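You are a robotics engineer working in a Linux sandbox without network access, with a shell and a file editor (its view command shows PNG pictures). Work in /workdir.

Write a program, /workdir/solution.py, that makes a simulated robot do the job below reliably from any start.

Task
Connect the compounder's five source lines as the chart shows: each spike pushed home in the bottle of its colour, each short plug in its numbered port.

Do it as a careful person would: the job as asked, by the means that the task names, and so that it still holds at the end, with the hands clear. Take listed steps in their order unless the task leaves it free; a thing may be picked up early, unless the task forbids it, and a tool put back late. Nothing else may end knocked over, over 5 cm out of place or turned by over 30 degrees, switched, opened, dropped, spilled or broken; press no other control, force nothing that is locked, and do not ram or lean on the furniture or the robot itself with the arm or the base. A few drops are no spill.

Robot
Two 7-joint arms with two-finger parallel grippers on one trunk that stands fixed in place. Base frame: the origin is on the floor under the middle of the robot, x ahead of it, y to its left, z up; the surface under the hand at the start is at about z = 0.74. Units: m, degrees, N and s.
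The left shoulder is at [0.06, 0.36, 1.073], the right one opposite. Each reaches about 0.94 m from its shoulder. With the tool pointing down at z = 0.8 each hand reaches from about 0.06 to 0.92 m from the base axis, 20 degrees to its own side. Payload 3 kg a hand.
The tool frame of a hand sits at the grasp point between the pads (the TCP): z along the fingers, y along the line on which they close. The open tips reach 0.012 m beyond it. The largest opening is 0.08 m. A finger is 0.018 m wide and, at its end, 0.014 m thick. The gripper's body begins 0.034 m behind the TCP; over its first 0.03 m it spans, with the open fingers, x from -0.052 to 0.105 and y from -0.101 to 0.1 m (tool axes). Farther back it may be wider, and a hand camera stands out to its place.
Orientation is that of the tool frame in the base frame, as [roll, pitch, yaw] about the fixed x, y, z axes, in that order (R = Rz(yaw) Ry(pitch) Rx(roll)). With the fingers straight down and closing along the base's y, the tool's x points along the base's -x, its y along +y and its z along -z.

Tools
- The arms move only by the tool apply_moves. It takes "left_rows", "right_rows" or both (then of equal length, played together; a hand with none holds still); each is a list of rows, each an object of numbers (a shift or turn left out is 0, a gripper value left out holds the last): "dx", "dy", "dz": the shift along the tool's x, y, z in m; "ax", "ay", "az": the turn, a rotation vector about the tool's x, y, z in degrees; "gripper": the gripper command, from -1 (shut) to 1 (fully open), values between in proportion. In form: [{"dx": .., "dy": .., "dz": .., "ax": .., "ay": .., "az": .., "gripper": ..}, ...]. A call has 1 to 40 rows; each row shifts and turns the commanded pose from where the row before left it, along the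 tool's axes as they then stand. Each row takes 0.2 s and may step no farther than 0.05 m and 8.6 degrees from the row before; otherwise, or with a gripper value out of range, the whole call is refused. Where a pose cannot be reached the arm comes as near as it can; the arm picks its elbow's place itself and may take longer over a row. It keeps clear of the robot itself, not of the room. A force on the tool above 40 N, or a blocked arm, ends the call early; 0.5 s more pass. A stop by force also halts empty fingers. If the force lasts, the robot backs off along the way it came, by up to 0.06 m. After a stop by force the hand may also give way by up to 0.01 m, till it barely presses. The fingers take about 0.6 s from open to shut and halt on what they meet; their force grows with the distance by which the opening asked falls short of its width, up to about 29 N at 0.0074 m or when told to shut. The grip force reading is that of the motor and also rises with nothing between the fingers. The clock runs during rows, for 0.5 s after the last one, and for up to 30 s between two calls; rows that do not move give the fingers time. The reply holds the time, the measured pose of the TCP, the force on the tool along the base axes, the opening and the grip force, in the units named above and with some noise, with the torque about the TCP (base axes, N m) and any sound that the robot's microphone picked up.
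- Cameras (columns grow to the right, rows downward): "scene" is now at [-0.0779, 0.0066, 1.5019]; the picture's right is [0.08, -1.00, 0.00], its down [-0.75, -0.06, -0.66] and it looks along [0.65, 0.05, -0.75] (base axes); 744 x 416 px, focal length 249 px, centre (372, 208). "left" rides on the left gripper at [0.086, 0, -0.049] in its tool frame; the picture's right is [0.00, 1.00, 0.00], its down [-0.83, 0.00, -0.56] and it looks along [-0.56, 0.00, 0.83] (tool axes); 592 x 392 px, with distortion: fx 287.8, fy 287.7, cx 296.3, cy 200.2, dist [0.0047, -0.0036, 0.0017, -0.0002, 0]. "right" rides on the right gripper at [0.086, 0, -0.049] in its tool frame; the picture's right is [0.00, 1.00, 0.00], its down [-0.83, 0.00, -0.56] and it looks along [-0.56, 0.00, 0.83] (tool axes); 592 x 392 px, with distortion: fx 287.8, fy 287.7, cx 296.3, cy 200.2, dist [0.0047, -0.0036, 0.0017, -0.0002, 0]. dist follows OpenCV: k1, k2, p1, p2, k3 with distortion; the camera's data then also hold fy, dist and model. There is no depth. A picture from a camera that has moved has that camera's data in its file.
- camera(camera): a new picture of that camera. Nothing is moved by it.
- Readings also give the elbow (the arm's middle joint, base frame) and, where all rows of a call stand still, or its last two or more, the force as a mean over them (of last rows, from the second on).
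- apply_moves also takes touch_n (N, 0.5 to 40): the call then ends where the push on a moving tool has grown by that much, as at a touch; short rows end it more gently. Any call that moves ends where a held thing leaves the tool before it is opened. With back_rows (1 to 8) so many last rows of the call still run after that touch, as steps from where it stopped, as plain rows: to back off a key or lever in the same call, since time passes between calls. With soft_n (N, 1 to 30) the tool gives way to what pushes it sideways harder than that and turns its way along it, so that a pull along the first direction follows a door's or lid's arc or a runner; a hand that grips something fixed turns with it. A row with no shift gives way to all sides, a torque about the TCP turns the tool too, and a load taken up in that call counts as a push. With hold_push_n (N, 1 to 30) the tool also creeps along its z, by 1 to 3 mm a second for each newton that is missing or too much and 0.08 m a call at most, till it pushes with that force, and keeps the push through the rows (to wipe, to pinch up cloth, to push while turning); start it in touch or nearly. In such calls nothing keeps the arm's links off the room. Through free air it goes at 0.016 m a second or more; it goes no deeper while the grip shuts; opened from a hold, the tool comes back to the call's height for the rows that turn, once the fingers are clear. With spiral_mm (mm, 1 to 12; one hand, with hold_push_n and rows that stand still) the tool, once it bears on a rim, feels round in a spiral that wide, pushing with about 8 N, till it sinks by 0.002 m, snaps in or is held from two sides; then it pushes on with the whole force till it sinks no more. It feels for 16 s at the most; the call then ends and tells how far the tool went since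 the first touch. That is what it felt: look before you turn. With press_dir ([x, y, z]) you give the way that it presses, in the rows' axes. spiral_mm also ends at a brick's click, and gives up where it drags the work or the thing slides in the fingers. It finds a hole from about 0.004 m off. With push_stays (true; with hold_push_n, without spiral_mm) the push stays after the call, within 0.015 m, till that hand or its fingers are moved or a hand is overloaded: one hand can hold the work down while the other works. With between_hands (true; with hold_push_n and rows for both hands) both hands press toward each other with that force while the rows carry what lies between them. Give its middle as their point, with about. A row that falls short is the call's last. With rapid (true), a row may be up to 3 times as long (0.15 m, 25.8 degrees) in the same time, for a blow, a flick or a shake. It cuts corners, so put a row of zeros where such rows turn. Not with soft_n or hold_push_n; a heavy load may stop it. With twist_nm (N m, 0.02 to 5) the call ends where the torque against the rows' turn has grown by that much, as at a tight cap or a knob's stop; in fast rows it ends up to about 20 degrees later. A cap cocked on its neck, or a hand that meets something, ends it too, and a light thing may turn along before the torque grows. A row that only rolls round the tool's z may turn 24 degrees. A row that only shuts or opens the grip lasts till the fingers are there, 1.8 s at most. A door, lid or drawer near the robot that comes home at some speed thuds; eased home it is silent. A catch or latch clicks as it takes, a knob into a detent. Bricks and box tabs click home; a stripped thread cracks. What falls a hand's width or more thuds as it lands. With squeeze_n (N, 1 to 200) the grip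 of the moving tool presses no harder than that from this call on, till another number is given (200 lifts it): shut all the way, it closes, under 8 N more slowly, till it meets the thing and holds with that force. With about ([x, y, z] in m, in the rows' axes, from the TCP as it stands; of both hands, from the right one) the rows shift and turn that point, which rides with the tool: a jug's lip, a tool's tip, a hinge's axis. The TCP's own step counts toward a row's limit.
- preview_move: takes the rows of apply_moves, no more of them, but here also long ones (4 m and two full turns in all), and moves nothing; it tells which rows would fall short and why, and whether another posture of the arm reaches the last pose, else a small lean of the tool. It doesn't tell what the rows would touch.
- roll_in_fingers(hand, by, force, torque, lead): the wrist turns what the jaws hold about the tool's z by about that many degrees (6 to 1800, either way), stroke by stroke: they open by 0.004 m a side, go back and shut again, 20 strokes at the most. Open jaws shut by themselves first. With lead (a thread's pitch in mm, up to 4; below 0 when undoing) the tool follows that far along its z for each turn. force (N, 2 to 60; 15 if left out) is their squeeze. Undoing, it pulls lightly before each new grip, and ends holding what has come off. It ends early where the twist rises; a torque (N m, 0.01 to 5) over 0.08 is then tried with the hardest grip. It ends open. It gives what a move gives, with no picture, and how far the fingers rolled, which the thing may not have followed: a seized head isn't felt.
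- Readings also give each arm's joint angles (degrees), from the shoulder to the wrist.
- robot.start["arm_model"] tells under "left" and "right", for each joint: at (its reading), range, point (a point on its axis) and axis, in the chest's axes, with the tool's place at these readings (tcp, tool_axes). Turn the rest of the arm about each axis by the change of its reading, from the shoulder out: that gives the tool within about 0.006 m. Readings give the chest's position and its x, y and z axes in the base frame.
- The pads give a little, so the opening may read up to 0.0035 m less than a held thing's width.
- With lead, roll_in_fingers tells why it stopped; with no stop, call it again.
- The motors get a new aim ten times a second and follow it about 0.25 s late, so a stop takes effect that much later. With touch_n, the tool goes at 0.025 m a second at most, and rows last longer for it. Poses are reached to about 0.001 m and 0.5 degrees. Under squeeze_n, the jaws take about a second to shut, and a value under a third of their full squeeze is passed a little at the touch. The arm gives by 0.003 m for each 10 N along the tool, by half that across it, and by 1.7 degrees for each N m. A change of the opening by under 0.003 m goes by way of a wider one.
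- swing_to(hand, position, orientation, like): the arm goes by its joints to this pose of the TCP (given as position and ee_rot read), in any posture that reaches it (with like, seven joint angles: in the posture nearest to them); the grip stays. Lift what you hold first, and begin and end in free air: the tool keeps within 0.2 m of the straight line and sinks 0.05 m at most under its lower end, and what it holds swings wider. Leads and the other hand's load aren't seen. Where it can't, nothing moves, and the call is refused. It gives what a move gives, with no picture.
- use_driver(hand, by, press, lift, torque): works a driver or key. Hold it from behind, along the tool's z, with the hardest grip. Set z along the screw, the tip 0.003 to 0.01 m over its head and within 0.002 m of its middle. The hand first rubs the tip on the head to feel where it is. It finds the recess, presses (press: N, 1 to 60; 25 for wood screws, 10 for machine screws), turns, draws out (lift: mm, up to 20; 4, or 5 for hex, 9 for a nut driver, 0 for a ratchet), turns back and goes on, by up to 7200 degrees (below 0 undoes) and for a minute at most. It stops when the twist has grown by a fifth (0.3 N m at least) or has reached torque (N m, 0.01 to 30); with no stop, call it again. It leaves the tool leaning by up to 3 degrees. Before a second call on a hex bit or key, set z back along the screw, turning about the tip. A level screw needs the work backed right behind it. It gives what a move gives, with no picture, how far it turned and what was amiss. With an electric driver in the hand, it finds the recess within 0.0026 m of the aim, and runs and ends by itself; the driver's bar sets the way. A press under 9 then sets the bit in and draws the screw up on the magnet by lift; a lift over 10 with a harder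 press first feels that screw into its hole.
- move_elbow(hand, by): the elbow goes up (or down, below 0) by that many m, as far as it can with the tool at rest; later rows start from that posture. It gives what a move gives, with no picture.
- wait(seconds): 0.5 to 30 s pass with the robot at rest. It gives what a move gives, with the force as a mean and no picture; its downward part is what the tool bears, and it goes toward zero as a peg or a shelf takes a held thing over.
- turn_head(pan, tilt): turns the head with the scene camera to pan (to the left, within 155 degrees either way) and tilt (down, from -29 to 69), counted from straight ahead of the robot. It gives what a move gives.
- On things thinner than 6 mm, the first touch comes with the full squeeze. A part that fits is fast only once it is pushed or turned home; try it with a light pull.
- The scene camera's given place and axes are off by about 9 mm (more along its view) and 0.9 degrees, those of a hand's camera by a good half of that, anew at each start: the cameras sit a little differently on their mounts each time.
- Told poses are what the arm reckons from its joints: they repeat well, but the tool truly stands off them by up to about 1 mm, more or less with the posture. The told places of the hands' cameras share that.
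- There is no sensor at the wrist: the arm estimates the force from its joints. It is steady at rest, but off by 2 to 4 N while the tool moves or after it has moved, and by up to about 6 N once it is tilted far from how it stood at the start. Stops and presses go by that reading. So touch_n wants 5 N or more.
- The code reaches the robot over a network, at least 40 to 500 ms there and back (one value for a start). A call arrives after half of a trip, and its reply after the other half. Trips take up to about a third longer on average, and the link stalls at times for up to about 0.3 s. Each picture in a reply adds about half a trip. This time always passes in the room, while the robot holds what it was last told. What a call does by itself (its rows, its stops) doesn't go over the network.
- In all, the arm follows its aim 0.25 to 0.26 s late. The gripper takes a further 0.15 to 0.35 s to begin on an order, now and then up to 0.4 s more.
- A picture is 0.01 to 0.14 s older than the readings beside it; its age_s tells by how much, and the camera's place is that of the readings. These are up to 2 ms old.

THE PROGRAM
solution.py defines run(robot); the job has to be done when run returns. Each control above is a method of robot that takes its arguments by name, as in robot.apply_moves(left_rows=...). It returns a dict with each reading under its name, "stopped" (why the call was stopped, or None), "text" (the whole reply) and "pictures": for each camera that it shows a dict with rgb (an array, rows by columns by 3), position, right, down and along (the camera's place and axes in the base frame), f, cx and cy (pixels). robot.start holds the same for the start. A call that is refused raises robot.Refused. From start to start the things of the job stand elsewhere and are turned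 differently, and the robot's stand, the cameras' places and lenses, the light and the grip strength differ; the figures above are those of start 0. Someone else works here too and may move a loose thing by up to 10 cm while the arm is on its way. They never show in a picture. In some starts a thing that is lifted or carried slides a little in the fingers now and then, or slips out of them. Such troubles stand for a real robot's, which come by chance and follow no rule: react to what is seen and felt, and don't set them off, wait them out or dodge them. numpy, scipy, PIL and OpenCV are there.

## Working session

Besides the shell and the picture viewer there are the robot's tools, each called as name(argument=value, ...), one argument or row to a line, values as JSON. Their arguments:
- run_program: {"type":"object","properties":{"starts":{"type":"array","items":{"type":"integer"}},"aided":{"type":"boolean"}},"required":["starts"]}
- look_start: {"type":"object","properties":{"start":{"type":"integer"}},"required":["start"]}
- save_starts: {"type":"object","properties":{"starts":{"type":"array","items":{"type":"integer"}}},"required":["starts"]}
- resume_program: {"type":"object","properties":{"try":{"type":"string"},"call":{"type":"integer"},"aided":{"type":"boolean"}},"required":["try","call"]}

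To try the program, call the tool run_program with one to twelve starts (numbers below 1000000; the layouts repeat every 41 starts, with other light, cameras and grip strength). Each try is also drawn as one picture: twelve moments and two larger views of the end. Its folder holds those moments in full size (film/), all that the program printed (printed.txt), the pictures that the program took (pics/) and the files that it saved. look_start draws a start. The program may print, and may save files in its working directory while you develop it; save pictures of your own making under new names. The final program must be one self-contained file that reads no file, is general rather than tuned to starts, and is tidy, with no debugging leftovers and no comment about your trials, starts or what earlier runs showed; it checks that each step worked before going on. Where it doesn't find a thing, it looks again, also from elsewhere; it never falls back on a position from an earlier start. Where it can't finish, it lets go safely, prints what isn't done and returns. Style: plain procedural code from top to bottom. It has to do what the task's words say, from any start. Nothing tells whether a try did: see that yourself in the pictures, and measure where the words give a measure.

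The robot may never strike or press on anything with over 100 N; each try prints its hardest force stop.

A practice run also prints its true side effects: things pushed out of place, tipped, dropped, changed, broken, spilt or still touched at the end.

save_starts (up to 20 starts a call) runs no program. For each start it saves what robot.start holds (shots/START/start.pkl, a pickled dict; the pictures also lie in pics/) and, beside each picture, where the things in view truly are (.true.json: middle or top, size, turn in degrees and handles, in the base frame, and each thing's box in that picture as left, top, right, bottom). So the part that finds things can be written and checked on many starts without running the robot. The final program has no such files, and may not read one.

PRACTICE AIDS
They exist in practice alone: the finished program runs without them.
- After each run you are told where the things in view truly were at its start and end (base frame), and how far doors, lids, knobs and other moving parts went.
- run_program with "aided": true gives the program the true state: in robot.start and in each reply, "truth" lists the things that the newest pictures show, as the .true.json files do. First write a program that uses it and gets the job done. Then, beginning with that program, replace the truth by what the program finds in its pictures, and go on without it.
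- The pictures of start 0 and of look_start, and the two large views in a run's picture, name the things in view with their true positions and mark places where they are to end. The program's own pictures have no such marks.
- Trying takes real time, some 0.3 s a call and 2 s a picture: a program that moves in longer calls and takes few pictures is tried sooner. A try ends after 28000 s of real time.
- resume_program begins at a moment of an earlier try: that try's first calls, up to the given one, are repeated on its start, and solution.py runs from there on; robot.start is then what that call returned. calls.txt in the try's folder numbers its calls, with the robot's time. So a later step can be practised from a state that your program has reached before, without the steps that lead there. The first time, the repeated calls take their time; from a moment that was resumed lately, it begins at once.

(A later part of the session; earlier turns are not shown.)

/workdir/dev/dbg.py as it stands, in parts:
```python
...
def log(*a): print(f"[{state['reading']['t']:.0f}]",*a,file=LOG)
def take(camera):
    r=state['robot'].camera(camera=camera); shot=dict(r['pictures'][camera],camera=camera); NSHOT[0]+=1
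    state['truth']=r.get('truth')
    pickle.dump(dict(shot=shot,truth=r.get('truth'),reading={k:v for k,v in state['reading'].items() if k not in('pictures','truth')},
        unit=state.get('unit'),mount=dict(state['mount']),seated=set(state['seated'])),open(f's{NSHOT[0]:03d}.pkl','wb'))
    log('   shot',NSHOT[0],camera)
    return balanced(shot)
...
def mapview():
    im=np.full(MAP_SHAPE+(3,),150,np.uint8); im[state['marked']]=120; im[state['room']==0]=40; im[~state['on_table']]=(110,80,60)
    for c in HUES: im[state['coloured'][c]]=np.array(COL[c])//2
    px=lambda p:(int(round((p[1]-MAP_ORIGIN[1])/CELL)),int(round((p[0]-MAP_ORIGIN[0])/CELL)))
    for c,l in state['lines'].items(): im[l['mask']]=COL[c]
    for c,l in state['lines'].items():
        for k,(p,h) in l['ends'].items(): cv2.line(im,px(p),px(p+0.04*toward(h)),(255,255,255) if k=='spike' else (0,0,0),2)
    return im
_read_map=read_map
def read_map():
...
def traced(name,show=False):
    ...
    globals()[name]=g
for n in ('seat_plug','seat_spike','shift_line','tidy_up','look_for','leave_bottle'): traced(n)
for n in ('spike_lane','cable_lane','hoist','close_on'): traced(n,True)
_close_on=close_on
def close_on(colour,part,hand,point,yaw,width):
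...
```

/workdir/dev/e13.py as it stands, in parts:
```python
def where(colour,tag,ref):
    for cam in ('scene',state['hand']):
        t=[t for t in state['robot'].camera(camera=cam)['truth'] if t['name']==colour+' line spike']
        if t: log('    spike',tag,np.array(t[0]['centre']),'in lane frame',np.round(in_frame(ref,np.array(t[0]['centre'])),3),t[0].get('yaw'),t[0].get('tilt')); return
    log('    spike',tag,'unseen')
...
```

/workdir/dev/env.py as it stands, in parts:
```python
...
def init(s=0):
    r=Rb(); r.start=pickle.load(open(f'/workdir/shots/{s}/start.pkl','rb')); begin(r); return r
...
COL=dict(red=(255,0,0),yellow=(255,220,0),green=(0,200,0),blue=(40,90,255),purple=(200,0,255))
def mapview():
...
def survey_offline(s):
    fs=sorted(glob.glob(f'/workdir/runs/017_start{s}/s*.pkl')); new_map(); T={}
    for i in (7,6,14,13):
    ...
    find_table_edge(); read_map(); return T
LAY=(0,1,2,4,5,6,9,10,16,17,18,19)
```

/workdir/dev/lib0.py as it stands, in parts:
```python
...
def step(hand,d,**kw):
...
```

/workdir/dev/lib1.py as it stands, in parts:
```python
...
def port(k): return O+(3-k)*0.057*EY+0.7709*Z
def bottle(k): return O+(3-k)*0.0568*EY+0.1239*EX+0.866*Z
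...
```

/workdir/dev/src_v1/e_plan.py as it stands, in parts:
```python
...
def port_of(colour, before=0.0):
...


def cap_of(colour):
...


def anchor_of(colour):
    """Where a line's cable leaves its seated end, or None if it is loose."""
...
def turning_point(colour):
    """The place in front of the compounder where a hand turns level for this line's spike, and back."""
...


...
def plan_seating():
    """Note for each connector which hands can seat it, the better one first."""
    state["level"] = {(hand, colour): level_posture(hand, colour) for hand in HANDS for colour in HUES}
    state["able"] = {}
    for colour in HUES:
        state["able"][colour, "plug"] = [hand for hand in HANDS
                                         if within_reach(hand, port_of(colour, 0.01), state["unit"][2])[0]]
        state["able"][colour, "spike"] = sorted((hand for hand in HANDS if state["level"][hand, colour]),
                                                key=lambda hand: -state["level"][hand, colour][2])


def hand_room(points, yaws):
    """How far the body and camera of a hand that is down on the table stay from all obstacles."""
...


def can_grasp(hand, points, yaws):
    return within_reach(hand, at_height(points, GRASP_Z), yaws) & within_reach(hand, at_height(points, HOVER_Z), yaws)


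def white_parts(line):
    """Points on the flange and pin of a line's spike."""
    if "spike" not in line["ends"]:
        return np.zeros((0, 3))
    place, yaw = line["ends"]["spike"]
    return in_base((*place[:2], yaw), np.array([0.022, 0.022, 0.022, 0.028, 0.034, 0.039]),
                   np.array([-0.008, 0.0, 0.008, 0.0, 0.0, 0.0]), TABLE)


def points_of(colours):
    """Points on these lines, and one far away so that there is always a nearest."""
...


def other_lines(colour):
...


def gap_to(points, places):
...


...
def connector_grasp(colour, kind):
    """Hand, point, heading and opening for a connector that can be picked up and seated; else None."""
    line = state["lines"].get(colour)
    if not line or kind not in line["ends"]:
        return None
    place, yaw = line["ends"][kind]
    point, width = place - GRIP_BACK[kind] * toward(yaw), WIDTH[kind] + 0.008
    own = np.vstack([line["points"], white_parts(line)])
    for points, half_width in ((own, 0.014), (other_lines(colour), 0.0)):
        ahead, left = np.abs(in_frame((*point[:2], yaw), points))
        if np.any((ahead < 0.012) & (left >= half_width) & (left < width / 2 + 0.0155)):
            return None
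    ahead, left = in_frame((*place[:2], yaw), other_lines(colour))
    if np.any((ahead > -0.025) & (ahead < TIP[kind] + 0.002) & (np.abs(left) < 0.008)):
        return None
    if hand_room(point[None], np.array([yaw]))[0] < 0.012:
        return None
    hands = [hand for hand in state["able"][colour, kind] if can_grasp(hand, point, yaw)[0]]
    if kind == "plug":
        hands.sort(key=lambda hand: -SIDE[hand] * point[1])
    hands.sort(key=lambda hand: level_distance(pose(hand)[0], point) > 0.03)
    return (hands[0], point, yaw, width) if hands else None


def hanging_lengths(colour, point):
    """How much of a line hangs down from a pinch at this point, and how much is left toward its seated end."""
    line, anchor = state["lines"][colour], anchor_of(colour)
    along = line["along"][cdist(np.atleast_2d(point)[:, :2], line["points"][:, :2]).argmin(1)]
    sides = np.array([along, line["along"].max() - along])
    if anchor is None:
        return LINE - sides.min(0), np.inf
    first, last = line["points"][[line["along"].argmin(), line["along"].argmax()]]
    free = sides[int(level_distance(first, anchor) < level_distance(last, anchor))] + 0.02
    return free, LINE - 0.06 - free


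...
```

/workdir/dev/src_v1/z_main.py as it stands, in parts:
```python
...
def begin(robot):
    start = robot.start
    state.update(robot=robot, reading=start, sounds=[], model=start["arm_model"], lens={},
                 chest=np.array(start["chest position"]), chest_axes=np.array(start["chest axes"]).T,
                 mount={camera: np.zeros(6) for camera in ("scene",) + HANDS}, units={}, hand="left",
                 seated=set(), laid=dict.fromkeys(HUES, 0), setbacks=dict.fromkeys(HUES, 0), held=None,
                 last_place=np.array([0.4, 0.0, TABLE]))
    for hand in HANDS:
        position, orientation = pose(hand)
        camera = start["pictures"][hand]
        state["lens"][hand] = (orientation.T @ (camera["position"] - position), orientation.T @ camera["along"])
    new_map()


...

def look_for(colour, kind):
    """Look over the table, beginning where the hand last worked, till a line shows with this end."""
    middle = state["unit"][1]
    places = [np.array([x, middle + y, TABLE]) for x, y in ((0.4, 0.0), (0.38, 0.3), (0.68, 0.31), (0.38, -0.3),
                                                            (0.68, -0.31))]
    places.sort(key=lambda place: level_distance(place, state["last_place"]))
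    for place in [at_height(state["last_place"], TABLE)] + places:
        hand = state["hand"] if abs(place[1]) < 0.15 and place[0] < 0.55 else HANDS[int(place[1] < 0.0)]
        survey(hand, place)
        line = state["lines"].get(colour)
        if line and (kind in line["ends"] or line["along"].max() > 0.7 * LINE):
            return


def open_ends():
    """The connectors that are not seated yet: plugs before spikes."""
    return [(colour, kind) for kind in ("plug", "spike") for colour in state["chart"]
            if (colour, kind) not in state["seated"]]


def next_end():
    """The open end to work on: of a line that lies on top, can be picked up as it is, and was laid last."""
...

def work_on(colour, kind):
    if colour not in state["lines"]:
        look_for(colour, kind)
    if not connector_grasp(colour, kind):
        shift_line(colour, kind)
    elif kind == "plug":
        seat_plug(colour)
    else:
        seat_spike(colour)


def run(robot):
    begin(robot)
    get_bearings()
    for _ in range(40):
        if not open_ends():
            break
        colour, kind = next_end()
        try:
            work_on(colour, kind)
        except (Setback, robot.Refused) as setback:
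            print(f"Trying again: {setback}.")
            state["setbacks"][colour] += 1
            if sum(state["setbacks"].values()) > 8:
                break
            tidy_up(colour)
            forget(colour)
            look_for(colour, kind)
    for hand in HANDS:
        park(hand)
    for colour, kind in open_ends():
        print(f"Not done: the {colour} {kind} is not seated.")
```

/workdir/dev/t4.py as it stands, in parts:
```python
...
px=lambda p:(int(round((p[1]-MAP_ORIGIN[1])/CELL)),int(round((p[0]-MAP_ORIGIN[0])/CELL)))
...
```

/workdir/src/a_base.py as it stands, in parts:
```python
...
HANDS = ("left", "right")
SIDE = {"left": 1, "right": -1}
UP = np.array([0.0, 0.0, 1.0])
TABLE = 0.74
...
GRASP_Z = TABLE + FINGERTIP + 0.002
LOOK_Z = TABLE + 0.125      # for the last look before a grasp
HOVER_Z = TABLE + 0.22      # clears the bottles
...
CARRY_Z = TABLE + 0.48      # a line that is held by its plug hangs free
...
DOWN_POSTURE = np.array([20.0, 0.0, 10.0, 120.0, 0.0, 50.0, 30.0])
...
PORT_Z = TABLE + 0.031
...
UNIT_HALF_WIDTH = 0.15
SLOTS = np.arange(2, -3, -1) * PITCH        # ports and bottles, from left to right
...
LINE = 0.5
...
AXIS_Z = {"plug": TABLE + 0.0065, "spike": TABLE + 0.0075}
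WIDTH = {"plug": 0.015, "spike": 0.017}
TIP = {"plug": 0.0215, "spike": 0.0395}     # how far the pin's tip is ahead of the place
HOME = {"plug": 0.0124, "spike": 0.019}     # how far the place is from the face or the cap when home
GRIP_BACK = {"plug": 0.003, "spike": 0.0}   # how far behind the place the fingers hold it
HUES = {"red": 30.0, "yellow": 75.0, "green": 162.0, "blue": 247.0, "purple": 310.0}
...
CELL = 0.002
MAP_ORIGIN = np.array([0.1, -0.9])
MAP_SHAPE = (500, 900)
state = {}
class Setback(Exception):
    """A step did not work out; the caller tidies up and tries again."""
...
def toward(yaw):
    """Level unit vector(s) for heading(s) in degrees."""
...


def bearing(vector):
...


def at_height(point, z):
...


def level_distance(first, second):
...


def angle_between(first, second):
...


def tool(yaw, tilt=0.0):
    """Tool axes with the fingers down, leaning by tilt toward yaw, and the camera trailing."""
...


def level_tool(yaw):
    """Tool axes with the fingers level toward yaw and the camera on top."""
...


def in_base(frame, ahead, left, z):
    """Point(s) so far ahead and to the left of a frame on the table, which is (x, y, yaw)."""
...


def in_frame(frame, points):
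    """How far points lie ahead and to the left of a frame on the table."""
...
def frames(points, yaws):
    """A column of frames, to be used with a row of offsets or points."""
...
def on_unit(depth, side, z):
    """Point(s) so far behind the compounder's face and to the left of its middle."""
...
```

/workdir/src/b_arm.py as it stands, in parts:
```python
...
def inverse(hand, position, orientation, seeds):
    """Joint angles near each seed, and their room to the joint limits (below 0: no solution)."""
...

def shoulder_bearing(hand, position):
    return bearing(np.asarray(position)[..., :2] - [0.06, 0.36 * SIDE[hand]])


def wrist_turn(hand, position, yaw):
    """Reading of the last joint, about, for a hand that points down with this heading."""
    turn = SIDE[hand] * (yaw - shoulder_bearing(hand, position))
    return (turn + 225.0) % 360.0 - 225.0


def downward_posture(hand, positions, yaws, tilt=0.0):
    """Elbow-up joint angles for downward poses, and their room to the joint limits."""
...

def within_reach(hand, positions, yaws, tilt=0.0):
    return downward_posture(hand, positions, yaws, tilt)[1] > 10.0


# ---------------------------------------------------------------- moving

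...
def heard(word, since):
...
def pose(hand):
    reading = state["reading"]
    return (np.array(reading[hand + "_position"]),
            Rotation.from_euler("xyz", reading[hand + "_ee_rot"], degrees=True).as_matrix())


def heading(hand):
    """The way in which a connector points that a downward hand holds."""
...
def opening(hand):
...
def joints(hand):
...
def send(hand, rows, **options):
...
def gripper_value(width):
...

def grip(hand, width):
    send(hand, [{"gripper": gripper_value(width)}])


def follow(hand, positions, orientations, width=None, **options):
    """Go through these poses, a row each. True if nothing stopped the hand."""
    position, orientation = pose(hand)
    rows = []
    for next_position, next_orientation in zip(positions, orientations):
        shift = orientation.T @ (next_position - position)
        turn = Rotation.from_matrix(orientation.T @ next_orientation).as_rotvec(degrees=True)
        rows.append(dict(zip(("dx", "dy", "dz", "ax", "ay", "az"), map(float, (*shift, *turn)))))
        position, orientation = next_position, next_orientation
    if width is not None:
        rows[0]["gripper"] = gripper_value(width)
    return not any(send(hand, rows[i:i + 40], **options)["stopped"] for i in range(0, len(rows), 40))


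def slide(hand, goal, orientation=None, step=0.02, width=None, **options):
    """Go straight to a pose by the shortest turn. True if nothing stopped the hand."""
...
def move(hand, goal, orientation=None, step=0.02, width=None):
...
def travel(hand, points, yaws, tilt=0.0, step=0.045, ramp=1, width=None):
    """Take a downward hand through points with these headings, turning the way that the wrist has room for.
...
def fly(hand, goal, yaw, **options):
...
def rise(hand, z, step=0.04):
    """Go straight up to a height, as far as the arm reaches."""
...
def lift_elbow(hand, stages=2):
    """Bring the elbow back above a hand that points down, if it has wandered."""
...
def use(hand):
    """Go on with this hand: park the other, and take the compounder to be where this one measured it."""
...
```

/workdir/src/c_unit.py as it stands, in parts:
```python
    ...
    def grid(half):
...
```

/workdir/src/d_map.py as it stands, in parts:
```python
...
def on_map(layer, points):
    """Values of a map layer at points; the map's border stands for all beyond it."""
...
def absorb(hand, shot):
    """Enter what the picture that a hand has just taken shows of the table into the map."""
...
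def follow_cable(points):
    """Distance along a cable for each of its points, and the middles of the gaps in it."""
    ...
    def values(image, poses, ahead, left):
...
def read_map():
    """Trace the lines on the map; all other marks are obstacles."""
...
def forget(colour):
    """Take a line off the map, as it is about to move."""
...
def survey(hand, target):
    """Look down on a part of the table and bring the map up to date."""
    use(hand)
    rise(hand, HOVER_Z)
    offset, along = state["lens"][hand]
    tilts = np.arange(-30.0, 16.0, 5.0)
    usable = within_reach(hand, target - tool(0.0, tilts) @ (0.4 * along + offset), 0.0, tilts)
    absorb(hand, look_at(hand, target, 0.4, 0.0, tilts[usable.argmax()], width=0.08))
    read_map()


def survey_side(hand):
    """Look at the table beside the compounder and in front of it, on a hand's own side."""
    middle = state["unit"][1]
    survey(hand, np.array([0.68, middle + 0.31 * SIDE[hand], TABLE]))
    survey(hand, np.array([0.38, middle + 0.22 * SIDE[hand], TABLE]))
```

```bash
cd /workdir && cat > dev/ed.py <<'E'
def sub(path, old, new):
    s=open(path).read(); assert s.count(old)==1,(path,old,s.count(old)); open(path,'w').write(s.replace(old,new))
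def between(path, a, b, new):
    s=open(path).read(); i=s.index(a); j=s.index(b,i) if b else len(s); open(path,'w').write(s[:i]+new+s[j:])
E
python - <<'E'
exec(open('/workdir/dev/ed.py').read())
between('src/b_arm.py','def shoulder_bearing(','def wrist_turn(','''def shoulder(hand):
    return state["chest"] + [0.06, 0.36 * SIDE[hand], 0.0]


def shoulder_bearing(hand, position):
    return bearing(position - shoulder(hand))


''')
between('src/b_arm.py','def within_reach(','# ---------------------------------------------------------------- moving','''def within_reach(hand, positions, yaws, spare=0.0, spare_turn=0.0):
    """Whether a hand that points down reaches poses with its joints well inside their ranges, and so much to spare."""
    stretch = np.hypot(level_distance(positions, shoulder(hand)) - 0.088, positions[..., 2] + 0.207 - shoulder(hand)[2])
    return (np.abs(stretch - 0.494) < 0.222 - spare) & (np.abs(wrist_turn(hand, positions, yaws) + 45.0) < 154.0 - spare_turn)


''')
sub('src/d_map.py','usable = within_reach(hand, target - tool(0.0, tilts) @ (0.4 * along + offset), 0.0, tilts)',
 'usable = downward_posture(hand, target - tool(0.0, tilts) @ (0.4 * along + offset), 0.0, tilts)[1] > 10.0')
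sub('src/e_plan.py','if within_reach(hand, port_of(colour, 0.01), state["unit"][2])[0]]','if within_reach(hand, port_of(colour, 0.01), state["unit"][2])]')
between('src/e_plan.py','def can_grasp(','def white_parts(','''def can_grasp(hand, points, yaws, *spare):
    return np.all([within_reach(hand, at_height(points, z), yaws, *spare) for z in (GRASP_Z, LOOK_Z, HOVER_Z)], 0)


def untried(points, yaws):
    """Whether grasps differ from all those that have failed."""
    fresh = np.ones(np.shape(yaws), bool)
    for point, yaw in state["failed"]:
        fresh &= (level_distance(points, point) > 0.01) | (np.abs(angle_between(yaws, yaw) - 90.0) < 70.0)
    return fresh


''')
sub('src/e_plan.py','''    if hand_room(point[None], np.array([yaw]))[0] < 0.012:
        return None
    hands = [hand for hand in state["able"][colour, kind] if can_grasp(hand, point, yaw)[0]]''','''    if hand_room(point[None], np.array([yaw]))[0] < 0.012 or not untried(point, yaw):
        return None
    hands = [hand for hand in state["able"][colour, kind] if can_grasp(hand, point, yaw)]''')
between('src/e_plan.py','def hanging_lengths(',None,'''def free_lengths(colour):
    """For each point of a line, how far it is along the cable from the end that hangs lowest from a pinch there."""
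    line, anchor = state["lines"][colour], anchor_of(colour)
    sides = np.array([line["along"], line["along"].max() - line["along"]])
    if anchor is None:
        return LINE - sides.min(0)
    ends = line["points"][sides.argmin(1)]
    if "spike" in line["ends"]:
        return sides[level_distance(ends, line["ends"]["spike"][0]).argmin()] + 0.025
    gaps = level_distance(ends, anchor)
    return np.maximum(LINE - 0.04 - gaps.min() - sides[gaps.argmin()], 0.05)


def cable_grasp(colour):
    """Hand, point, heading and opening to pinch a line's cable; None if there is no room anywhere."""
    line = state["lines"].get(colour)
    if not line:
        return None
    own, foreign = line["points"], other_lines(colour)
    picks = np.argsort(line["along"])[::10]
    near = cdist(own[picks], own) < 0.007
    spots = near @ own / near.sum(1, keepdims=True)
    ends = np.array(line["thick"] + [own[line["along"].argmin()]])
    usable = (cdist(spots, ends).min(1) > 0.03) & (gap_to(foreign, spots) > 0.012)
    if anchor_of(colour) is not None:
        usable &= level_distance(spots, anchor_of(colour)) > 0.06
    if not usable.any():
        return None
    turns = np.arange(0.0, 360.0, 15.0)
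    spots, picks = np.repeat(spots[usable], len(turns), 0), np.repeat(picks[usable], len(turns))
    yaws = np.tile(turns, usable.sum())
    foreign = np.vstack([white_parts(line), foreign])
    ahead, left = np.abs(in_frame(frames(spots, yaws), np.vstack([own, foreign[gap_to(own, foreign) < 0.05]])))
    left[ahead > 0.012] = 1.0
    outside = left[:, len(own):].min(1, initial=1.0)
    left = left[:, :len(own)]
    widths = np.full(len(spots), 0.022)
    for _ in range(4):      # open wider till no finger comes down on the line itself
        beside = np.where(left < widths[:, None] / 2 + 0.016, left, 0.0).max(1)
        widths = np.maximum(widths, 2.0 * beside + 0.01)
    inside = left < widths[:, None] / 2
    doubled = np.any(inside & (np.abs(line["along"] - line["along"][picks, None]) > 0.045), 1) | (inside.sum(1) > 75)
    spare = np.minimum(np.where(inside, 1.0, left).min(1), outside) - widths / 2 - 0.014
    room = hand_room(spots, yaws)
    wanted = LINE / 2 if anchor_of(colour) is None else 0.1
    worth = (6.0 * np.minimum(spare, 0.008) + 3.0 * np.minimum(room, 0.035) - 3.0 * widths - 0.15 * doubled
             - 0.5 * np.abs(free_lengths(colour)[picks] - wanted))
    worth[(widths > 0.056) | (spare < 0.002) | (room < 0.007) | ~untried(spots, yaws)] = -np.inf
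    worths = []
    for hand in HANDS:
        stays = (level_distance(spots, pose(hand)[0]) < 0.012) & (angle_between(yaws, heading(hand)) < 16.0)
        worths.append(np.where(can_grasp(hand, spots, yaws), worth + 0.05 * (stays + SIDE[hand] * spots[:, 1]), -np.inf))
    which, i = np.unravel_index(np.argmax(worths), (2, len(spots)))
    return (HANDS[which], spots[i], yaws[i], widths[i]) if np.isfinite(worths[which][i]) else None


def table_spots():
    """Spots on the free table that have room for a hand."""
    spots = state["cells"][::10, ::10].reshape(-1, 3)
    return spots[(on_map(state["room"], spots) > 0.08) & (on_map(state["edge_room"], spots) > 0.04)
                 & (spots[:, 0] < 0.72)]


def lane_worth(colour, kind, places, yaws, lanes, spread=0.0):
    """How good it is to lay a line along lanes, so that an end comes to lie at places with these headings.

    A doubled line lies by spread to either side of its lane.
    """
    others = other_lines(colour)
    loose = points_of([other for other in HUES if other != colour and anchor_of(other) is None])
    end = in_base(frames(places, yaws), np.array([-0.04, 0.0, 0.04]), 0.0, TABLE)
    worth = (1.5 * np.minimum(gap_to(others, end).min(1) - spread, 0.07)
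             + 0.5 * np.minimum(gap_to(others, lanes) - spread, 0.04).mean(1)
             + 3.0 * np.minimum(gap_to(loose, lanes).min(1) - spread, 0.035)
             + 2.0 * np.minimum(hand_room(places, yaws) - spread, 0.05)
             + 3.0 * np.minimum(on_map(state["edge_room"], np.hstack([end, lanes])).min(1) - spread, 0.055)
             + 3.0 * np.minimum(on_map(state["room"], lanes).min(1) - spread, 0.03))
    for spare, spare_turn in ((0.0, 0.0), (0.015, 10.0), (0.03, 20.0)):
        worth += 0.03 * np.any([can_grasp(hand, places, yaws, spare + spread / 2, spare_turn)
                                for hand in state["able"][colour, kind]], 0)
    return worth


def passable(hand, points, yaws):
    """Whether a hand reaches all of each row of poses without having to unwind its wrist."""
    return within_reach(hand, points, yaws).all(1) & (np.abs(np.diff(wrist_turn(hand, points, yaws))) < 120.0).all(1)


def plug_route(hand, colour):
    """Poses from overhead down to a port, along which a hand that holds the plug lays the line out.

    The route is as long as the line, so that no slack is left to go astray.
    """
    lead, first, pause, second = (grid.reshape(-1, 1) for grid in np.meshgrid(
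        np.arange(0.0, 0.21, 0.025), np.arange(-150.0, 151.0, 15.0), [0.0, 0.06], [-90.0, -45.0, 0.0, 45.0, 90.0]))
    stride, bend = 0.02, np.radians(0.06)       # bend: the cable that a degree of turn takes up
    along = np.arange(0.0, LINE - 0.06, stride)
    again = lead + bend * np.abs(first) + pause
    yaws = state["unit"][2] + 180.0 + sum(np.sign(turn) * np.clip((along - start) / bend, 0.0, np.abs(turn))
                                          for start, turn in ((lead, first), (again, second)))
    lanes = port_of(colour, 0.05) + stride * (np.cumsum(toward(yaws), 1) - toward(yaws))
    route = at_height(lanes, PORT_Z + 0.03 + (CARRY_Z - PORT_Z - 0.03) * (along / along[-2]) ** 0.85)[:, :-1]
    depth, side = in_frame(state["unit"], lanes)
    open_slots = [slot for slot, other in zip(SLOTS, state["chart"]) if other != colour and anchor_of(other) is None]
    before_port = np.any([np.abs(side - slot) < 0.02 for slot in open_slots + [np.inf]], 0)
    worth = (lane_worth(colour, "spike", lanes[:, -1], yaws[:, -1], lanes)
             - 0.4 * np.where(before_port, np.maximum(depth + 0.17, 0.0), 0.0).max(1)
             - 0.0002 * (np.abs(first) + 1.5 * np.abs(second))[:, 0] - 0.05 * lanes[:, -1, 0])
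    usable = passable(hand, route, yaws[:, :-1] + 180.0) & ((again + bend * np.abs(second))[:, 0] < along[-1] - 0.1)
    if not usable.any():
        raise Setback(f"there is no lane for the {colour} line")
    i = np.where(usable, worth, -np.inf).argmax()
    return route[i, ::-1], yaws[i, -2::-1] + 180.0


def cable_route(hand, colour, kind):
    """Point overhead, last point and heading for a hand that pinches a cable, to lay it out so that an end lies well."""
    line, anchor, position = state["lines"][colour], anchor_of(colour), pose(hand)[0]
    lengths, distances = free_lengths(colour), level_distance(line["points"], position)
    hang = lengths[distances.argmin()]
    if anchor is None:
        spread, twists = 0.04, [90.0, -90.0]
    else:
        freer = line["points"][np.where(distances < 0.02, lengths, np.inf).argmin()] - position
        spread, twists = 0.0, [0.0 if freer @ toward(heading(hand)) > 0.0 else 180.0]
    spots = table_spots()
    spot, outward, twist = (grid.ravel() for grid in np.meshgrid(range(len(spots)), np.arange(0.0, 360.0, 20.0), twists))
    places, yaws = spots[spot], outward + twist
    lanes = places[:, None] - np.linspace(0.0, hang - 0.05, 8)[:, None] * toward(outward)[:, None]
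    route = np.stack([at_height(places + 0.01 * toward(outward), TABLE + hang + 0.06),
                      at_height(lanes[:, -1], GRASP_Z + 0.016)], 1)
    usable = (passable(hand, route, yaws[:, None]) & (hand_room(route[:, 1], yaws) > 0.025)
              & (on_map(state["edge_room"], route[:, 1]) > 0.04))
    if anchor is not None:
        usable &= ((np.linalg.norm(route - anchor, axis=2).max(1) < LINE - 0.07 - hang)
                   & (angle_between(outward, bearing(places - anchor)) < 80.0))
    if not usable.any():
        raise Setback(f"there is no free place for the {colour} line")
    places, outward, lanes, route, yaws = (values[usable] for values in (places, outward, lanes, route, yaws))
    worth = (lane_worth(colour, kind, places, outward, lanes, spread) - 0.03 * level_distance(places, position)
             - 0.00004 * angle_between(yaws, heading(hand)))
    return *route[worth.argmax()], yaws[worth.argmax()]


def resting_place(hand, colour):
    """A free spot near a hand where it can put down what it holds of a line."""
    position = pose(hand)[0]
    spots = table_spots()
    yaws = np.full(len(spots), heading(hand))
    usable = can_grasp(hand, spots, yaws) & (hand_room(spots, yaws) > 0.02)
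    if anchor_of(colour) is not None:
        usable &= level_distance(spots, anchor_of(colour)) < 0.28
    worth = (np.minimum(gap_to(other_lines(colour), spots), 0.06) + np.minimum(on_map(state["edge_room"], spots), 0.12)
             - 0.2 * level_distance(spots, position))
    return spots[np.where(usable, worth, -np.inf).argmax()] if usable.any() else position
''')
E
```

```text
(no output)
```

```bash
cd /workdir && python - <<'E'
exec(open('/workdir/dev/ed.py').read())
sub('src/e_plan.py','ends = np.array(line["thick"] + [own[line["along"].argmin()]])','ends = np.array(line["thick"] + [own[line["along"].argmin()], own[line["along"].argmax()]])')
between('src/d_map.py','def survey_side(',None,'''def survey_side(hand):
    """Look at the table beside the compounder and in front of it, on a hand's own side."""
    middle = state["unit"][1]
    survey(hand, np.array([0.68, middle + 0.31 * SIDE[hand], TABLE]))
    survey(hand, np.array([0.38, middle + 0.22 * SIDE[hand], TABLE]))


def survey_table():
    for hand in sorted(HANDS, key=lambda hand: hand != state["hand"]):
        survey_side(hand)
''')
E
cat > src/f_work.py <<'E'


# ---------------------------------------------------------------- picking up and putting down

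def pick_up(colour, part, plan):
    """Close a hand on a connector or the cable. Gives the hand, or None if a close look shows no way to."""
    grasp = plan()
    for _ in range(4):
        if grasp is None:
            return None
        hand, point, yaw, width = grasp
        use(hand)
        if level_distance(pose(hand)[0], point) > 0.03 or angle_between(heading(hand), yaw) > 20.0:
            rise(hand, HOVER_Z)
            fly(hand, at_height(point, HOVER_Z), yaw, width=width)
            lift_elbow(hand)
        move(hand, at_height(point, LOOK_Z), tool(yaw), step=0.03)
        absorb(hand, take(hand))
        read_map()
        grasp = plan()
        if grasp and grasp[0] == hand and level_distance(grasp[1], point) < 0.015 and angle_between(grasp[2], yaw) < 20.0:
            state["failed"].append(grasp[1:3])
            close_on(colour, part, *grasp)
            state["failed"].pop()
            return hand
    return None


def close_on(colour, part, hand, point, yaw, width):
    """Go down to the table with the fingers round a part and close them."""
    move(hand, at_height(point, GRASP_Z + 0.05), tool(yaw), step=0.03, width=width)
    move(hand, at_height(point, GRASP_Z + 0.022), tool(yaw), step=0.015)
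    touched = not slide(hand, at_height(point, GRASP_Z), tool(yaw), step=0.004, touch_n=8.0)
    if part == "cable" and not touched:
        touched = not slide(hand, at_height(point, GRASP_Z - 0.005), step=0.001, touch_n=6.0)
    if pose(hand)[0][2] > GRASP_Z + 0.0012:
        raise Setback(f"a finger came down on something beside the {colour} {part}")
    for _ in range(3):
        if touched:
            slide(hand, pose(hand)[0] + 0.001 * UP)     # pads that touch the table stick on it
        touched = not grip(hand, 0.0)
        if not touched:
            break
    low, high = (0.001, 0.009) if part == "cable" else (WIDTH[part] - 0.0055, WIDTH[part] + 0.0015)
    if not low < opening(hand) < high:
        raise Setback(f"the fingers did not close on the {colour} {part}")
    state["held"] = part
    state["laid"][colour] = max(state["laid"].values()) + 1


def holding(hand):
    return state["held"] is not None and opening(hand) > (0.0008 if state["held"] == "cable" else 0.009)


def check_hold(hand, colour):
    if not holding(hand):
        raise Setback(f"the {colour} {state['held']} slipped out of the fingers")


def let_go(hand, width=0.03):
    grip(hand, width)
    state["held"] = None


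def hoist(hand, overhead, yaw):
    """Lift a line till it hangs free, and take it round the compounder's front to a point overhead."""
    position, yaw_now = pose(hand)[0], heading(hand)
    inward = toward(shoulder_bearing(hand, position) + 180.0)
    tops = at_height(position + np.arange(0.0, 0.4, 0.02)[:, None] * inward, overhead[2])
    top = tops[within_reach(hand, tops, yaw_now).argmax()]
    travel(hand, np.array([position + 0.08 * UP, top]), np.full(2, yaw_now), step=0.03, ramp=3)
    front = on_unit(-0.12, np.array([-1.0, 1.0]) * UNIT_HALF_WIDTH, 0.0)[:, 0].min()
    if top[0] > front and on_map(state["room"], np.linspace(top, overhead, 20)).min() < 0.1:
        fly(hand, np.array([front, top[1], top[2]]), yaw_now, step=0.03, ramp=6)
    fly(hand, overhead, yaw, step=0.03, ramp=6)


def shift_line(colour, kind):
    """Pinch a line's cable and lay it out afresh, so that this end can be picked up."""
    hand = pick_up(colour, "cable", lambda: cable_grasp(colour))
    if hand is None:
        raise Setback(f"the {colour} line cannot be taken where it lies")
    source = pose(hand)[0]
    overhead, finish, yaw = cable_route(hand, colour, kind)
    forget(colour)
    if anchor_of(colour) is None:
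        hoist(hand, overhead, yaw)
    else:
        lifted = source + 0.08 * UP + 0.03 * toward(bearing(anchor_of(colour) - source))
        travel(hand, np.array([lifted, overhead]), np.array([heading(hand), yaw]), step=0.02, ramp=4)
    check_hold(hand, colour)
    route = np.array([overhead - 0.075 * UP, finish + 0.024 * UP, finish])
    travel(hand, route, np.full(3, yaw), step=0.02, ramp=3)
    let_go(hand)
    look_back(hand, (overhead + finish) / 2, source)


def look_back(hand, place, source):
    """Look at where a line has been laid, and at where it came from."""
    survey(hand, at_height(place, TABLE))
    if level_distance(place, source) > 0.12:
        survey(hand, at_height(source, TABLE))


# ---------------------------------------------------------------- seating

def push_home(hand, colour, kind, home):
    """Feel for the hole with the held connector and push till it snaps."""
    check_hold(hand, colour)
    since = len(state["sounds"])
    send(hand, [{}] * 3, spiral_mm=4.0, hold_push_n=PUSH[kind], press_dir=[-1.0, 0.0, 0.0])
    position, orientation = pose(hand)
    entered = (position - home) @ orientation[:, 0] < 0.7 * (TIP[kind] - HOME[kind])
    for force in (25.0, 30.0, 30.0):
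        if entered and not heard("snap", since):
            send(hand, [{}] * 6, hold_push_n=force, press_dir=[-1.0, 0.0, 0.0])
    if not heard("snap", since):
        if kind == "plug" or not entered:
            raise Setback(f"the {colour} {kind} did not go in")
        press_afresh(hand, home)        # a spike that is half in would lift its bottle if it were drawn back
        if not heard("snap", since):
            state["stuck"].add((colour, kind))
    state["seated"].add((colour, kind))
    let_go(hand)


def press_afresh(hand, home):
    """Take a new hold on a spike that stands in its bottle, and push it on."""
    since = len(state["sounds"])
    for _ in range(3):
        grip(hand, 0.024)
        slide(hand, home + 0.007 * UP, step=0.004)
        grip(hand, 0.0)
        slide(hand, home - 0.012 * UP, step=0.002, touch_n=35.0)
        if heard("snap", since):
            return


def seat_plug(hand, colour):
    """Lay the line out in front of the compounder, and push the plug that a hand has picked up into its port."""
    source, yaw = pose(hand)[0], state["unit"][2]

    def before_port(distance):
        return port_of(colour, distance + GRIP_BACK["plug"]) + (source[2] - AXIS_Z["plug"]) * UP
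    forget(colour)
    if anchor_of(colour) is None:
        route, yaws = plug_route(hand, colour)
        hoist(hand, route[0], yaws[0])
        check_hold(hand, colour)
        travel(hand, route[1:], yaws[1:], step=0.02, ramp=3)
    else:
        route = before_port(0.1)[None]
        rise(hand, LOOK_Z)
        fly(hand, before_port(0.05) + 0.04 * UP, yaw, step=0.025)
    move(hand, before_port(0.042), tool(yaw))
    slide(hand, before_port(TIP["plug"] + 0.0045), tool(yaw), step=0.004, touch_n=10.0)
    push_home(hand, colour, "plug", before_port(HOME["plug"]))
    slide(hand, pose(hand)[0] + 0.05 * UP)
    look_back(hand, route[len(route) // 4], source)


def seat_spike(hand, colour):
    """Turn a hand level, so that the spike it has picked up points down, and push that into its bottle."""
    source = pose(hand)[0]
    yaw, angles, _ = state["level"][hand, colour]
    ahead, level = toward(yaw), level_tool(yaw)
    cap = cap_of(colour) - (source[2] - AXIS_Z["spike"]) * ahead
    forget(colour)
    inward = toward(bearing(turning_point(colour) - source))
    route = np.array([source + 0.04 * UP + 0.01 * inward, source + 0.11 * UP + 0.07 * inward, turning_point(colour)])
    travel(hand, route, np.array([heading(hand), heading(hand), state["unit"][2]]), step=0.03, ramp=2)
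    check_hold(hand, colour)
    lift_elbow(hand, stages=3)
    change_posture(hand, turning_point(colour), level, angles, stages=3)
    check_hold(hand, colour)
    move(hand, cap - 0.05 * ahead + 0.075 * UP, level)
    move(hand, cap + 0.06 * UP, level)
    slide(hand, cap + (TIP["spike"] + 0.003) * UP, level, step=0.004, touch_n=10.0)
    push_home(hand, colour, "spike", cap + HOME["spike"] * UP)
    leave_bottle(hand, colour)
    if open_ends():
        survey(hand, at_height((source + port_of(colour, 0.2)) / 2, TABLE))


def leave_bottle(hand, colour):
    """Draw a level hand back from the bottles and turn its fingers down again."""
    position, orientation = pose(hand)
    if in_frame(state["unit"], position)[0] > 0.0:
        slide(hand, position - 0.035 * orientation[:, 2], step=0.015)
    place, yaw = turning_point(colour), state["unit"][2]
    if not state["held"]:
        place = place + 0.05 * UP
    slide(hand, place)
    angles = inverse(hand, place, tool(yaw), DOWN_POSTURE)[0][0]
    change_posture(hand, place, tool(yaw), angles, stages=3 if state["held"] else 1)


def tidy_up(colour):
    """After a setback: bring the working hand back to pointing down, empty and above the table."""
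    hand = state["hand"]
    position, orientation = pose(hand)
    if not holding(hand):
        let_go(hand, max(0.022, opening(hand) + 0.008))
    elif state["held"] != "cable" and in_frame(state["unit"], position)[0] > -0.05 > -on_map(state["room"], position) - 1:
        slide(hand, position + 0.03 * orientation[:, 0], step=0.01)
    if orientation[2, 2] > -0.8:
        leave_bottle(hand, colour)
    if state["held"]:
        rise(hand, GRASP_Z + 0.08)
        spot = resting_place(hand, colour)
        fly(hand, at_height(spot, GRASP_Z + 0.08), heading(hand), step=0.025)
        move(hand, at_height(spot, GRASP_Z + 0.025))
        slide(hand, at_height(spot, GRASP_Z + 0.003), step=0.004, touch_n=8.0)
        let_go(hand)
    rise(hand, HOVER_Z)
E
python - <<'E'
exec(open('/workdir/dev/ed.py').read())
sub('/workdir/src/f_work.py','''    elif state["held"] != "cable" and in_frame(state["unit"], position)[0] > -0.05 > -on_map(state["room"], position) - 1:
''','''    elif depth > -0.05 and abs(side) < UNIT_HALF_WIDTH:
''')
sub('/workdir/src/f_work.py','''    position, orientation = pose(hand)
    if not holding(hand):''','''    position, orientation = pose(hand)
    depth, side = in_frame(state["unit"], position)
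    if not holding(hand):''')
sub('/workdir/src/b_arm.py','''def grip(hand, width):
    send(hand, [{"gripper": gripper_value(width)}])''','''def grip(hand, width):
    """Open or close the fingers. True if nothing stopped the hand."""
    return not send(hand, [{"gripper": gripper_value(width)}])["stopped"]''')
sub('/workdir/src/a_base.py','HUES =','PUSH = {"plug": 18.0, "spike": 22.0}\nHUES =')
sub('/workdir/src/z_main.py','''seated=set(), laid=dict.fromkeys(HUES, 0), setbacks=dict.fromkeys(HUES, 0), held=None,
                 last_place=np.array([0.4, 0.0, TABLE]))''','''chart=list(HUES), seated=set(), stuck=set(), held=None, failed=[],
                 laid=dict.fromkeys(HUES, 0), setbacks=dict.fromkeys(HUES, 0))''')
between('/workdir/src/z_main.py','def look_for(','def open_ends(','''def look_for(colour):
    """Look over the table, and then farther out, till a line shows."""
    survey_table()
    places = [(0.42, 0.0), (0.36, 0.5), (0.6, 0.55), (0.8, 0.3), (0.36, -0.5), (0.6, -0.55), (0.8, -0.3)]
    for x, y in places:
        if colour not in state["lines"]:
            survey(HANDS[y < 0.0], np.array([x, y, TABLE]))


''')
between('/workdir/src/z_main.py','def work_on(',None,'''def work_on(colour, kind):
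    """Seat a connector if it can be picked up as it lies; else lay its line out afresh."""
    if colour not in state["lines"]:
        look_for(colour)
    hand = pick_up(colour, kind, lambda: connector_grasp(colour, kind))
    if hand is None:
        shift_line(colour, kind)
    elif kind == "plug":
        seat_plug(hand, colour)
    else:
        seat_spike(hand, colour)


def attempt(step, *arguments):
    """Carry out a step. False, with the reason printed, if it didn't work."""
    try:
        step(*arguments)
    except (Setback, state["robot"].Refused) as setback:
        print(f"Setback: {setback}.")
        return False
    return True


def connect_lines():
    for _ in range(45):
        if not open_ends() or sum(state["setbacks"].values()) > 12:
            return
        colour, kind = next_end()
        if not attempt(work_on, colour, kind):
            state["setbacks"][colour] += 1
            if not any(attempt(tidy_up, colour) for _ in range(3)):
                return
            attempt(survey_table)


def run(robot):
    begin(robot)
    if any(attempt(get_bearings) for _ in range(3)):
        connect_lines()
    if state["held"]:
        let_go(state["hand"])
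    for hand in HANDS:
        attempt(park, hand)
    for colour, kind in open_ends() + sorted(state["stuck"]):
        print(f"Not done: the {colour} {kind} is not seated.")
''')
between('/workdir/dev/dbg.py',"for n in ('seat_plug'","_close_on=close_on","""for n in ('work_on','shift_line','tidy_up','look_for','leave_bottle','press_afresh','survey_table'): traced(n)
for n in ('cable_route',): traced(n,True)
ROUTE=[None]
_plug_route=plug_route
def plug_route(hand,colour):
    r,y=_plug_route(hand,colour); ROUTE[0]=r; log('   route',r[0],y[0].round(),'spike at',(r[0]-0.02*toward(y[0]))[:2]); return r,y
_seat_plug=seat_plug
def seat_plug(hand,colour):
    _seat_plug(hand,colour); l=state['lines'].get(colour)
    if l and 'spike' in l['ends'] and ROUTE[0] is not None:
        r=ROUTE[0]; y=bearing(r[0]-r[1]); p,h=l['ends']['spike']
        log('   landed',np.round(in_frame((*(r[0]+0.02*toward(y))[:2],y),p),3),round((h-y+180)%360-180),'graspable' if connector_grasp(colour,'spike') else 'NOT graspable')
    else: log('   landed ?')
_push_home=push_home
def push_home(hand,colour,kind,home):
    n=len(state['sounds']); t=state['reading']['t']; _push_home(hand,colour,kind,home); p,o=pose(hand)
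    log('   pushed',colour,kind,((p-home)@o).round(4),state['sounds'][n:],round(state['reading']['t']-t))
_change_posture=change_posture
def change_posture(hand,goal,orientation,angles,stages=1):
    if abs(orientation[2,2])>0.9 and abs(pose(hand)[1][2,2])>0.9: log('   elbow',hand,joints(hand).round(),stages)
    _change_posture(hand,goal,orientation,angles,stages)
_attempt=attempt
def attempt(step,*a):
    ok=_attempt(step,*a)
    if not ok: log('  SETBACK in',getattr(step,'__name__',''),a)
    return ok
""")
sub('/workdir/dev/dbg.py','''    return im
_read_map''','''    if ROUTE[0] is not None:
        for p in ROUTE[0]: cv2.circle(im,px(p),1,(0,255,255),-1)
    return im
_read_map''')
E
sh dev/build.sh; cat dev/t4.py
```

```text
exec(open('dev/env.py').read())
ims=[]
px=lambda p:(int(round((p[1]-MAP_ORIGIN[1])/CELL)),int(round((p[0]-MAP_ORIGIN[0])/CELL)))
for s in LAY:
    init(s); T=survey_offline(s); t0=time.time(); state['chart']=['yellow','green','red','purple','blue']; state['bottles']=['red','yellow','blue','green','purple']
    plan_seating(); o=f'{s} {time.time()-t0:.1f}s '+''.join(''.join(h[0] for h in state['able'][c,'spike'])+',' for c in state['bottles']); im=mapview()
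    for c in HUES:
        t0=time.time(); g=connector_grasp(c,'plug'); u=[k[0] for k in HUES if lies_under(c,k)]
        o+=f' | {c[0]}{"<"+"".join(u) if u else ""} '
        if g:
            o+='direct '+g[0][0]
            try: ov,yw=spike_lane(g[0],c); cv2.line(im,px(ov-0.06*toward(yw)),px(port_of(c)),COL[c],1)
            except Setback as e: o+=' NOLANE'
        else:
            g=cable_grasp(c)
            if g:
                hang,te=hanging_lengths(c,g[1]); o+=f'pinch {g[0][0]} w{g[3]:.3f} h{hang[0]:.2f}'
                try: ov,fi,yw=cable_lane(g[0],c,'plug',hang[0],te); cv2.arrowedLine(im,px(fi),px(ov),COL[c],2)
                except Setback as e: o+=' NOLANE'
            else: o+='NONE'
        if g:
            for A,B in (((-.03,.03,.03,-.03),(-.1,-.1,.1,.1)),((-.105,.052,.052,-.105),(-.05,-.05,.05,.05))):
                cv2.polylines(im,[np.array([px(p) for p in in_base((*g[1][:2],g[2]),np.array(A),np.array(B),0)])],True,COL[c],1)
    print(o,f'{time.time()-t0:.1f}s'); ims.append(im[::-1,::-1])
grid(ims,3,'v/a.png',0.72)
```

```bash
cd /workdir && cat > dev/t4.py <<'E'
exec(open('dev/env.py').read())
ims=[]
px=lambda p:(int(round((p[1]-MAP_ORIGIN[1])/CELL)),int(round((p[0]-MAP_ORIGIN[0])/CELL)))
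def paint(c,pts,ends):
    m=np.zeros(MAP_SHAPE,np.uint8); cv2.polylines(m,[np.array([px(p) for p in pts])],False,1,2); m=m>0
    P=state['cells'][m]; al,g=follow_cable(P)
    state['lines'][c]=dict(mask=m,points=P,along=al,gaps=g,thick=[],ends=ends)
for s in LAY:
    init(s); T=survey_offline(s); state['chart']=list(np.random.default_rng(s).permutation(list(HUES))); state['bottles']=['red','yellow','blue','green','purple']
    plan_seating(); o=f'{s} '; im=mapview(); t0=time.time(); R=dict(state['reading']); state['reading']=R
    for h in HANDS: R[h+'_position']=[0.44,0.74*SIDE[h],1.1]; R[h+'_ee_rot']=[180,0,180]
    for n in range(5):
        c,_=next_end(); g=connector_grasp(c,'plug'); o+=f' | {c[0]}{state["chart"].index(c)+1} '
        if not g:
            g=cable_grasp(c)
            if not g: o+='NONE'; h='left' if state['lines'][c]['points'][0,1]>0 else 'right'
            else:
                h=g[0]; R[h+'_position']=g[1]; R[h+'_ee_rot']=[180,0,g[2]+180]; o+=f'pinch w{g[3]:.3f} '
                ov,fi,yw=cable_route(h,c,'plug'); cv2.arrowedLine(im,px(fi),px(ov),COL[c],1); o+=f'h{ov[2]-.8:.2f} '
                hs=[k for k in HANDS if can_grasp(k,ov,bearing(ov-fi))]; hs.sort(key=lambda k:-SIDE[k]*ov[1]); h=hs[0]
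        else: h=g[0]
        state['lines'].pop(c); r,y=plug_route(h,c); p=r[0]-0.02*toward(y[0]); paint(c,np.vstack([p,r]),{'spike':(at_height(p,0.7475),y[0]+180)})
        state['seated'].add((c,'plug')); state['laid'][c]=n+1
        cv2.polylines(im,[np.array([px(q) for q in np.vstack([p,r])])],False,COL[c],2); cv2.circle(im,px(p),5,(255,255,255),-1); cv2.putText(im,str(n),px(p),0,0.6,(0,0,0),2)
        o+=h[0]+(' ok' if connector_grasp(c,'spike') else ' BAD')
    print(o,f'{time.time()-t0:.1f}s'); ims.append(im[::-1,::-1][100:,100:800])
grid(ims,3,'v/a.png',0.76)
E
python dev/t4.py
```

```text
0  | b3 r ok | r4 r ok | y5 l ok | g1 pinch w0.022 h0.29 r ok | p2 pinch w0.022 h0.26 r ok 1.3s
1  | r2 r ok | y3 l ok | p1 pinch w0.022 h0.27 l ok | b5 r ok | g4 pinch w0.035 h0.32 r ok 1.2sTraceback (most recent call last):
  File "/workdir/dev/t4.py", line 22, in <module>
    state['lines'].pop(c); r,y=plug_route(h,c); p=r[0]-0.02*toward(y[0]); paint(c,np.vstack([p,r]),{'spike':(at_height(p,0.7475),y[0]+180)})
                               ~~~~~~~~~~^^^^^
  File "<string>", line 995, in plug_route
Setback: there is no lane for the green line
```

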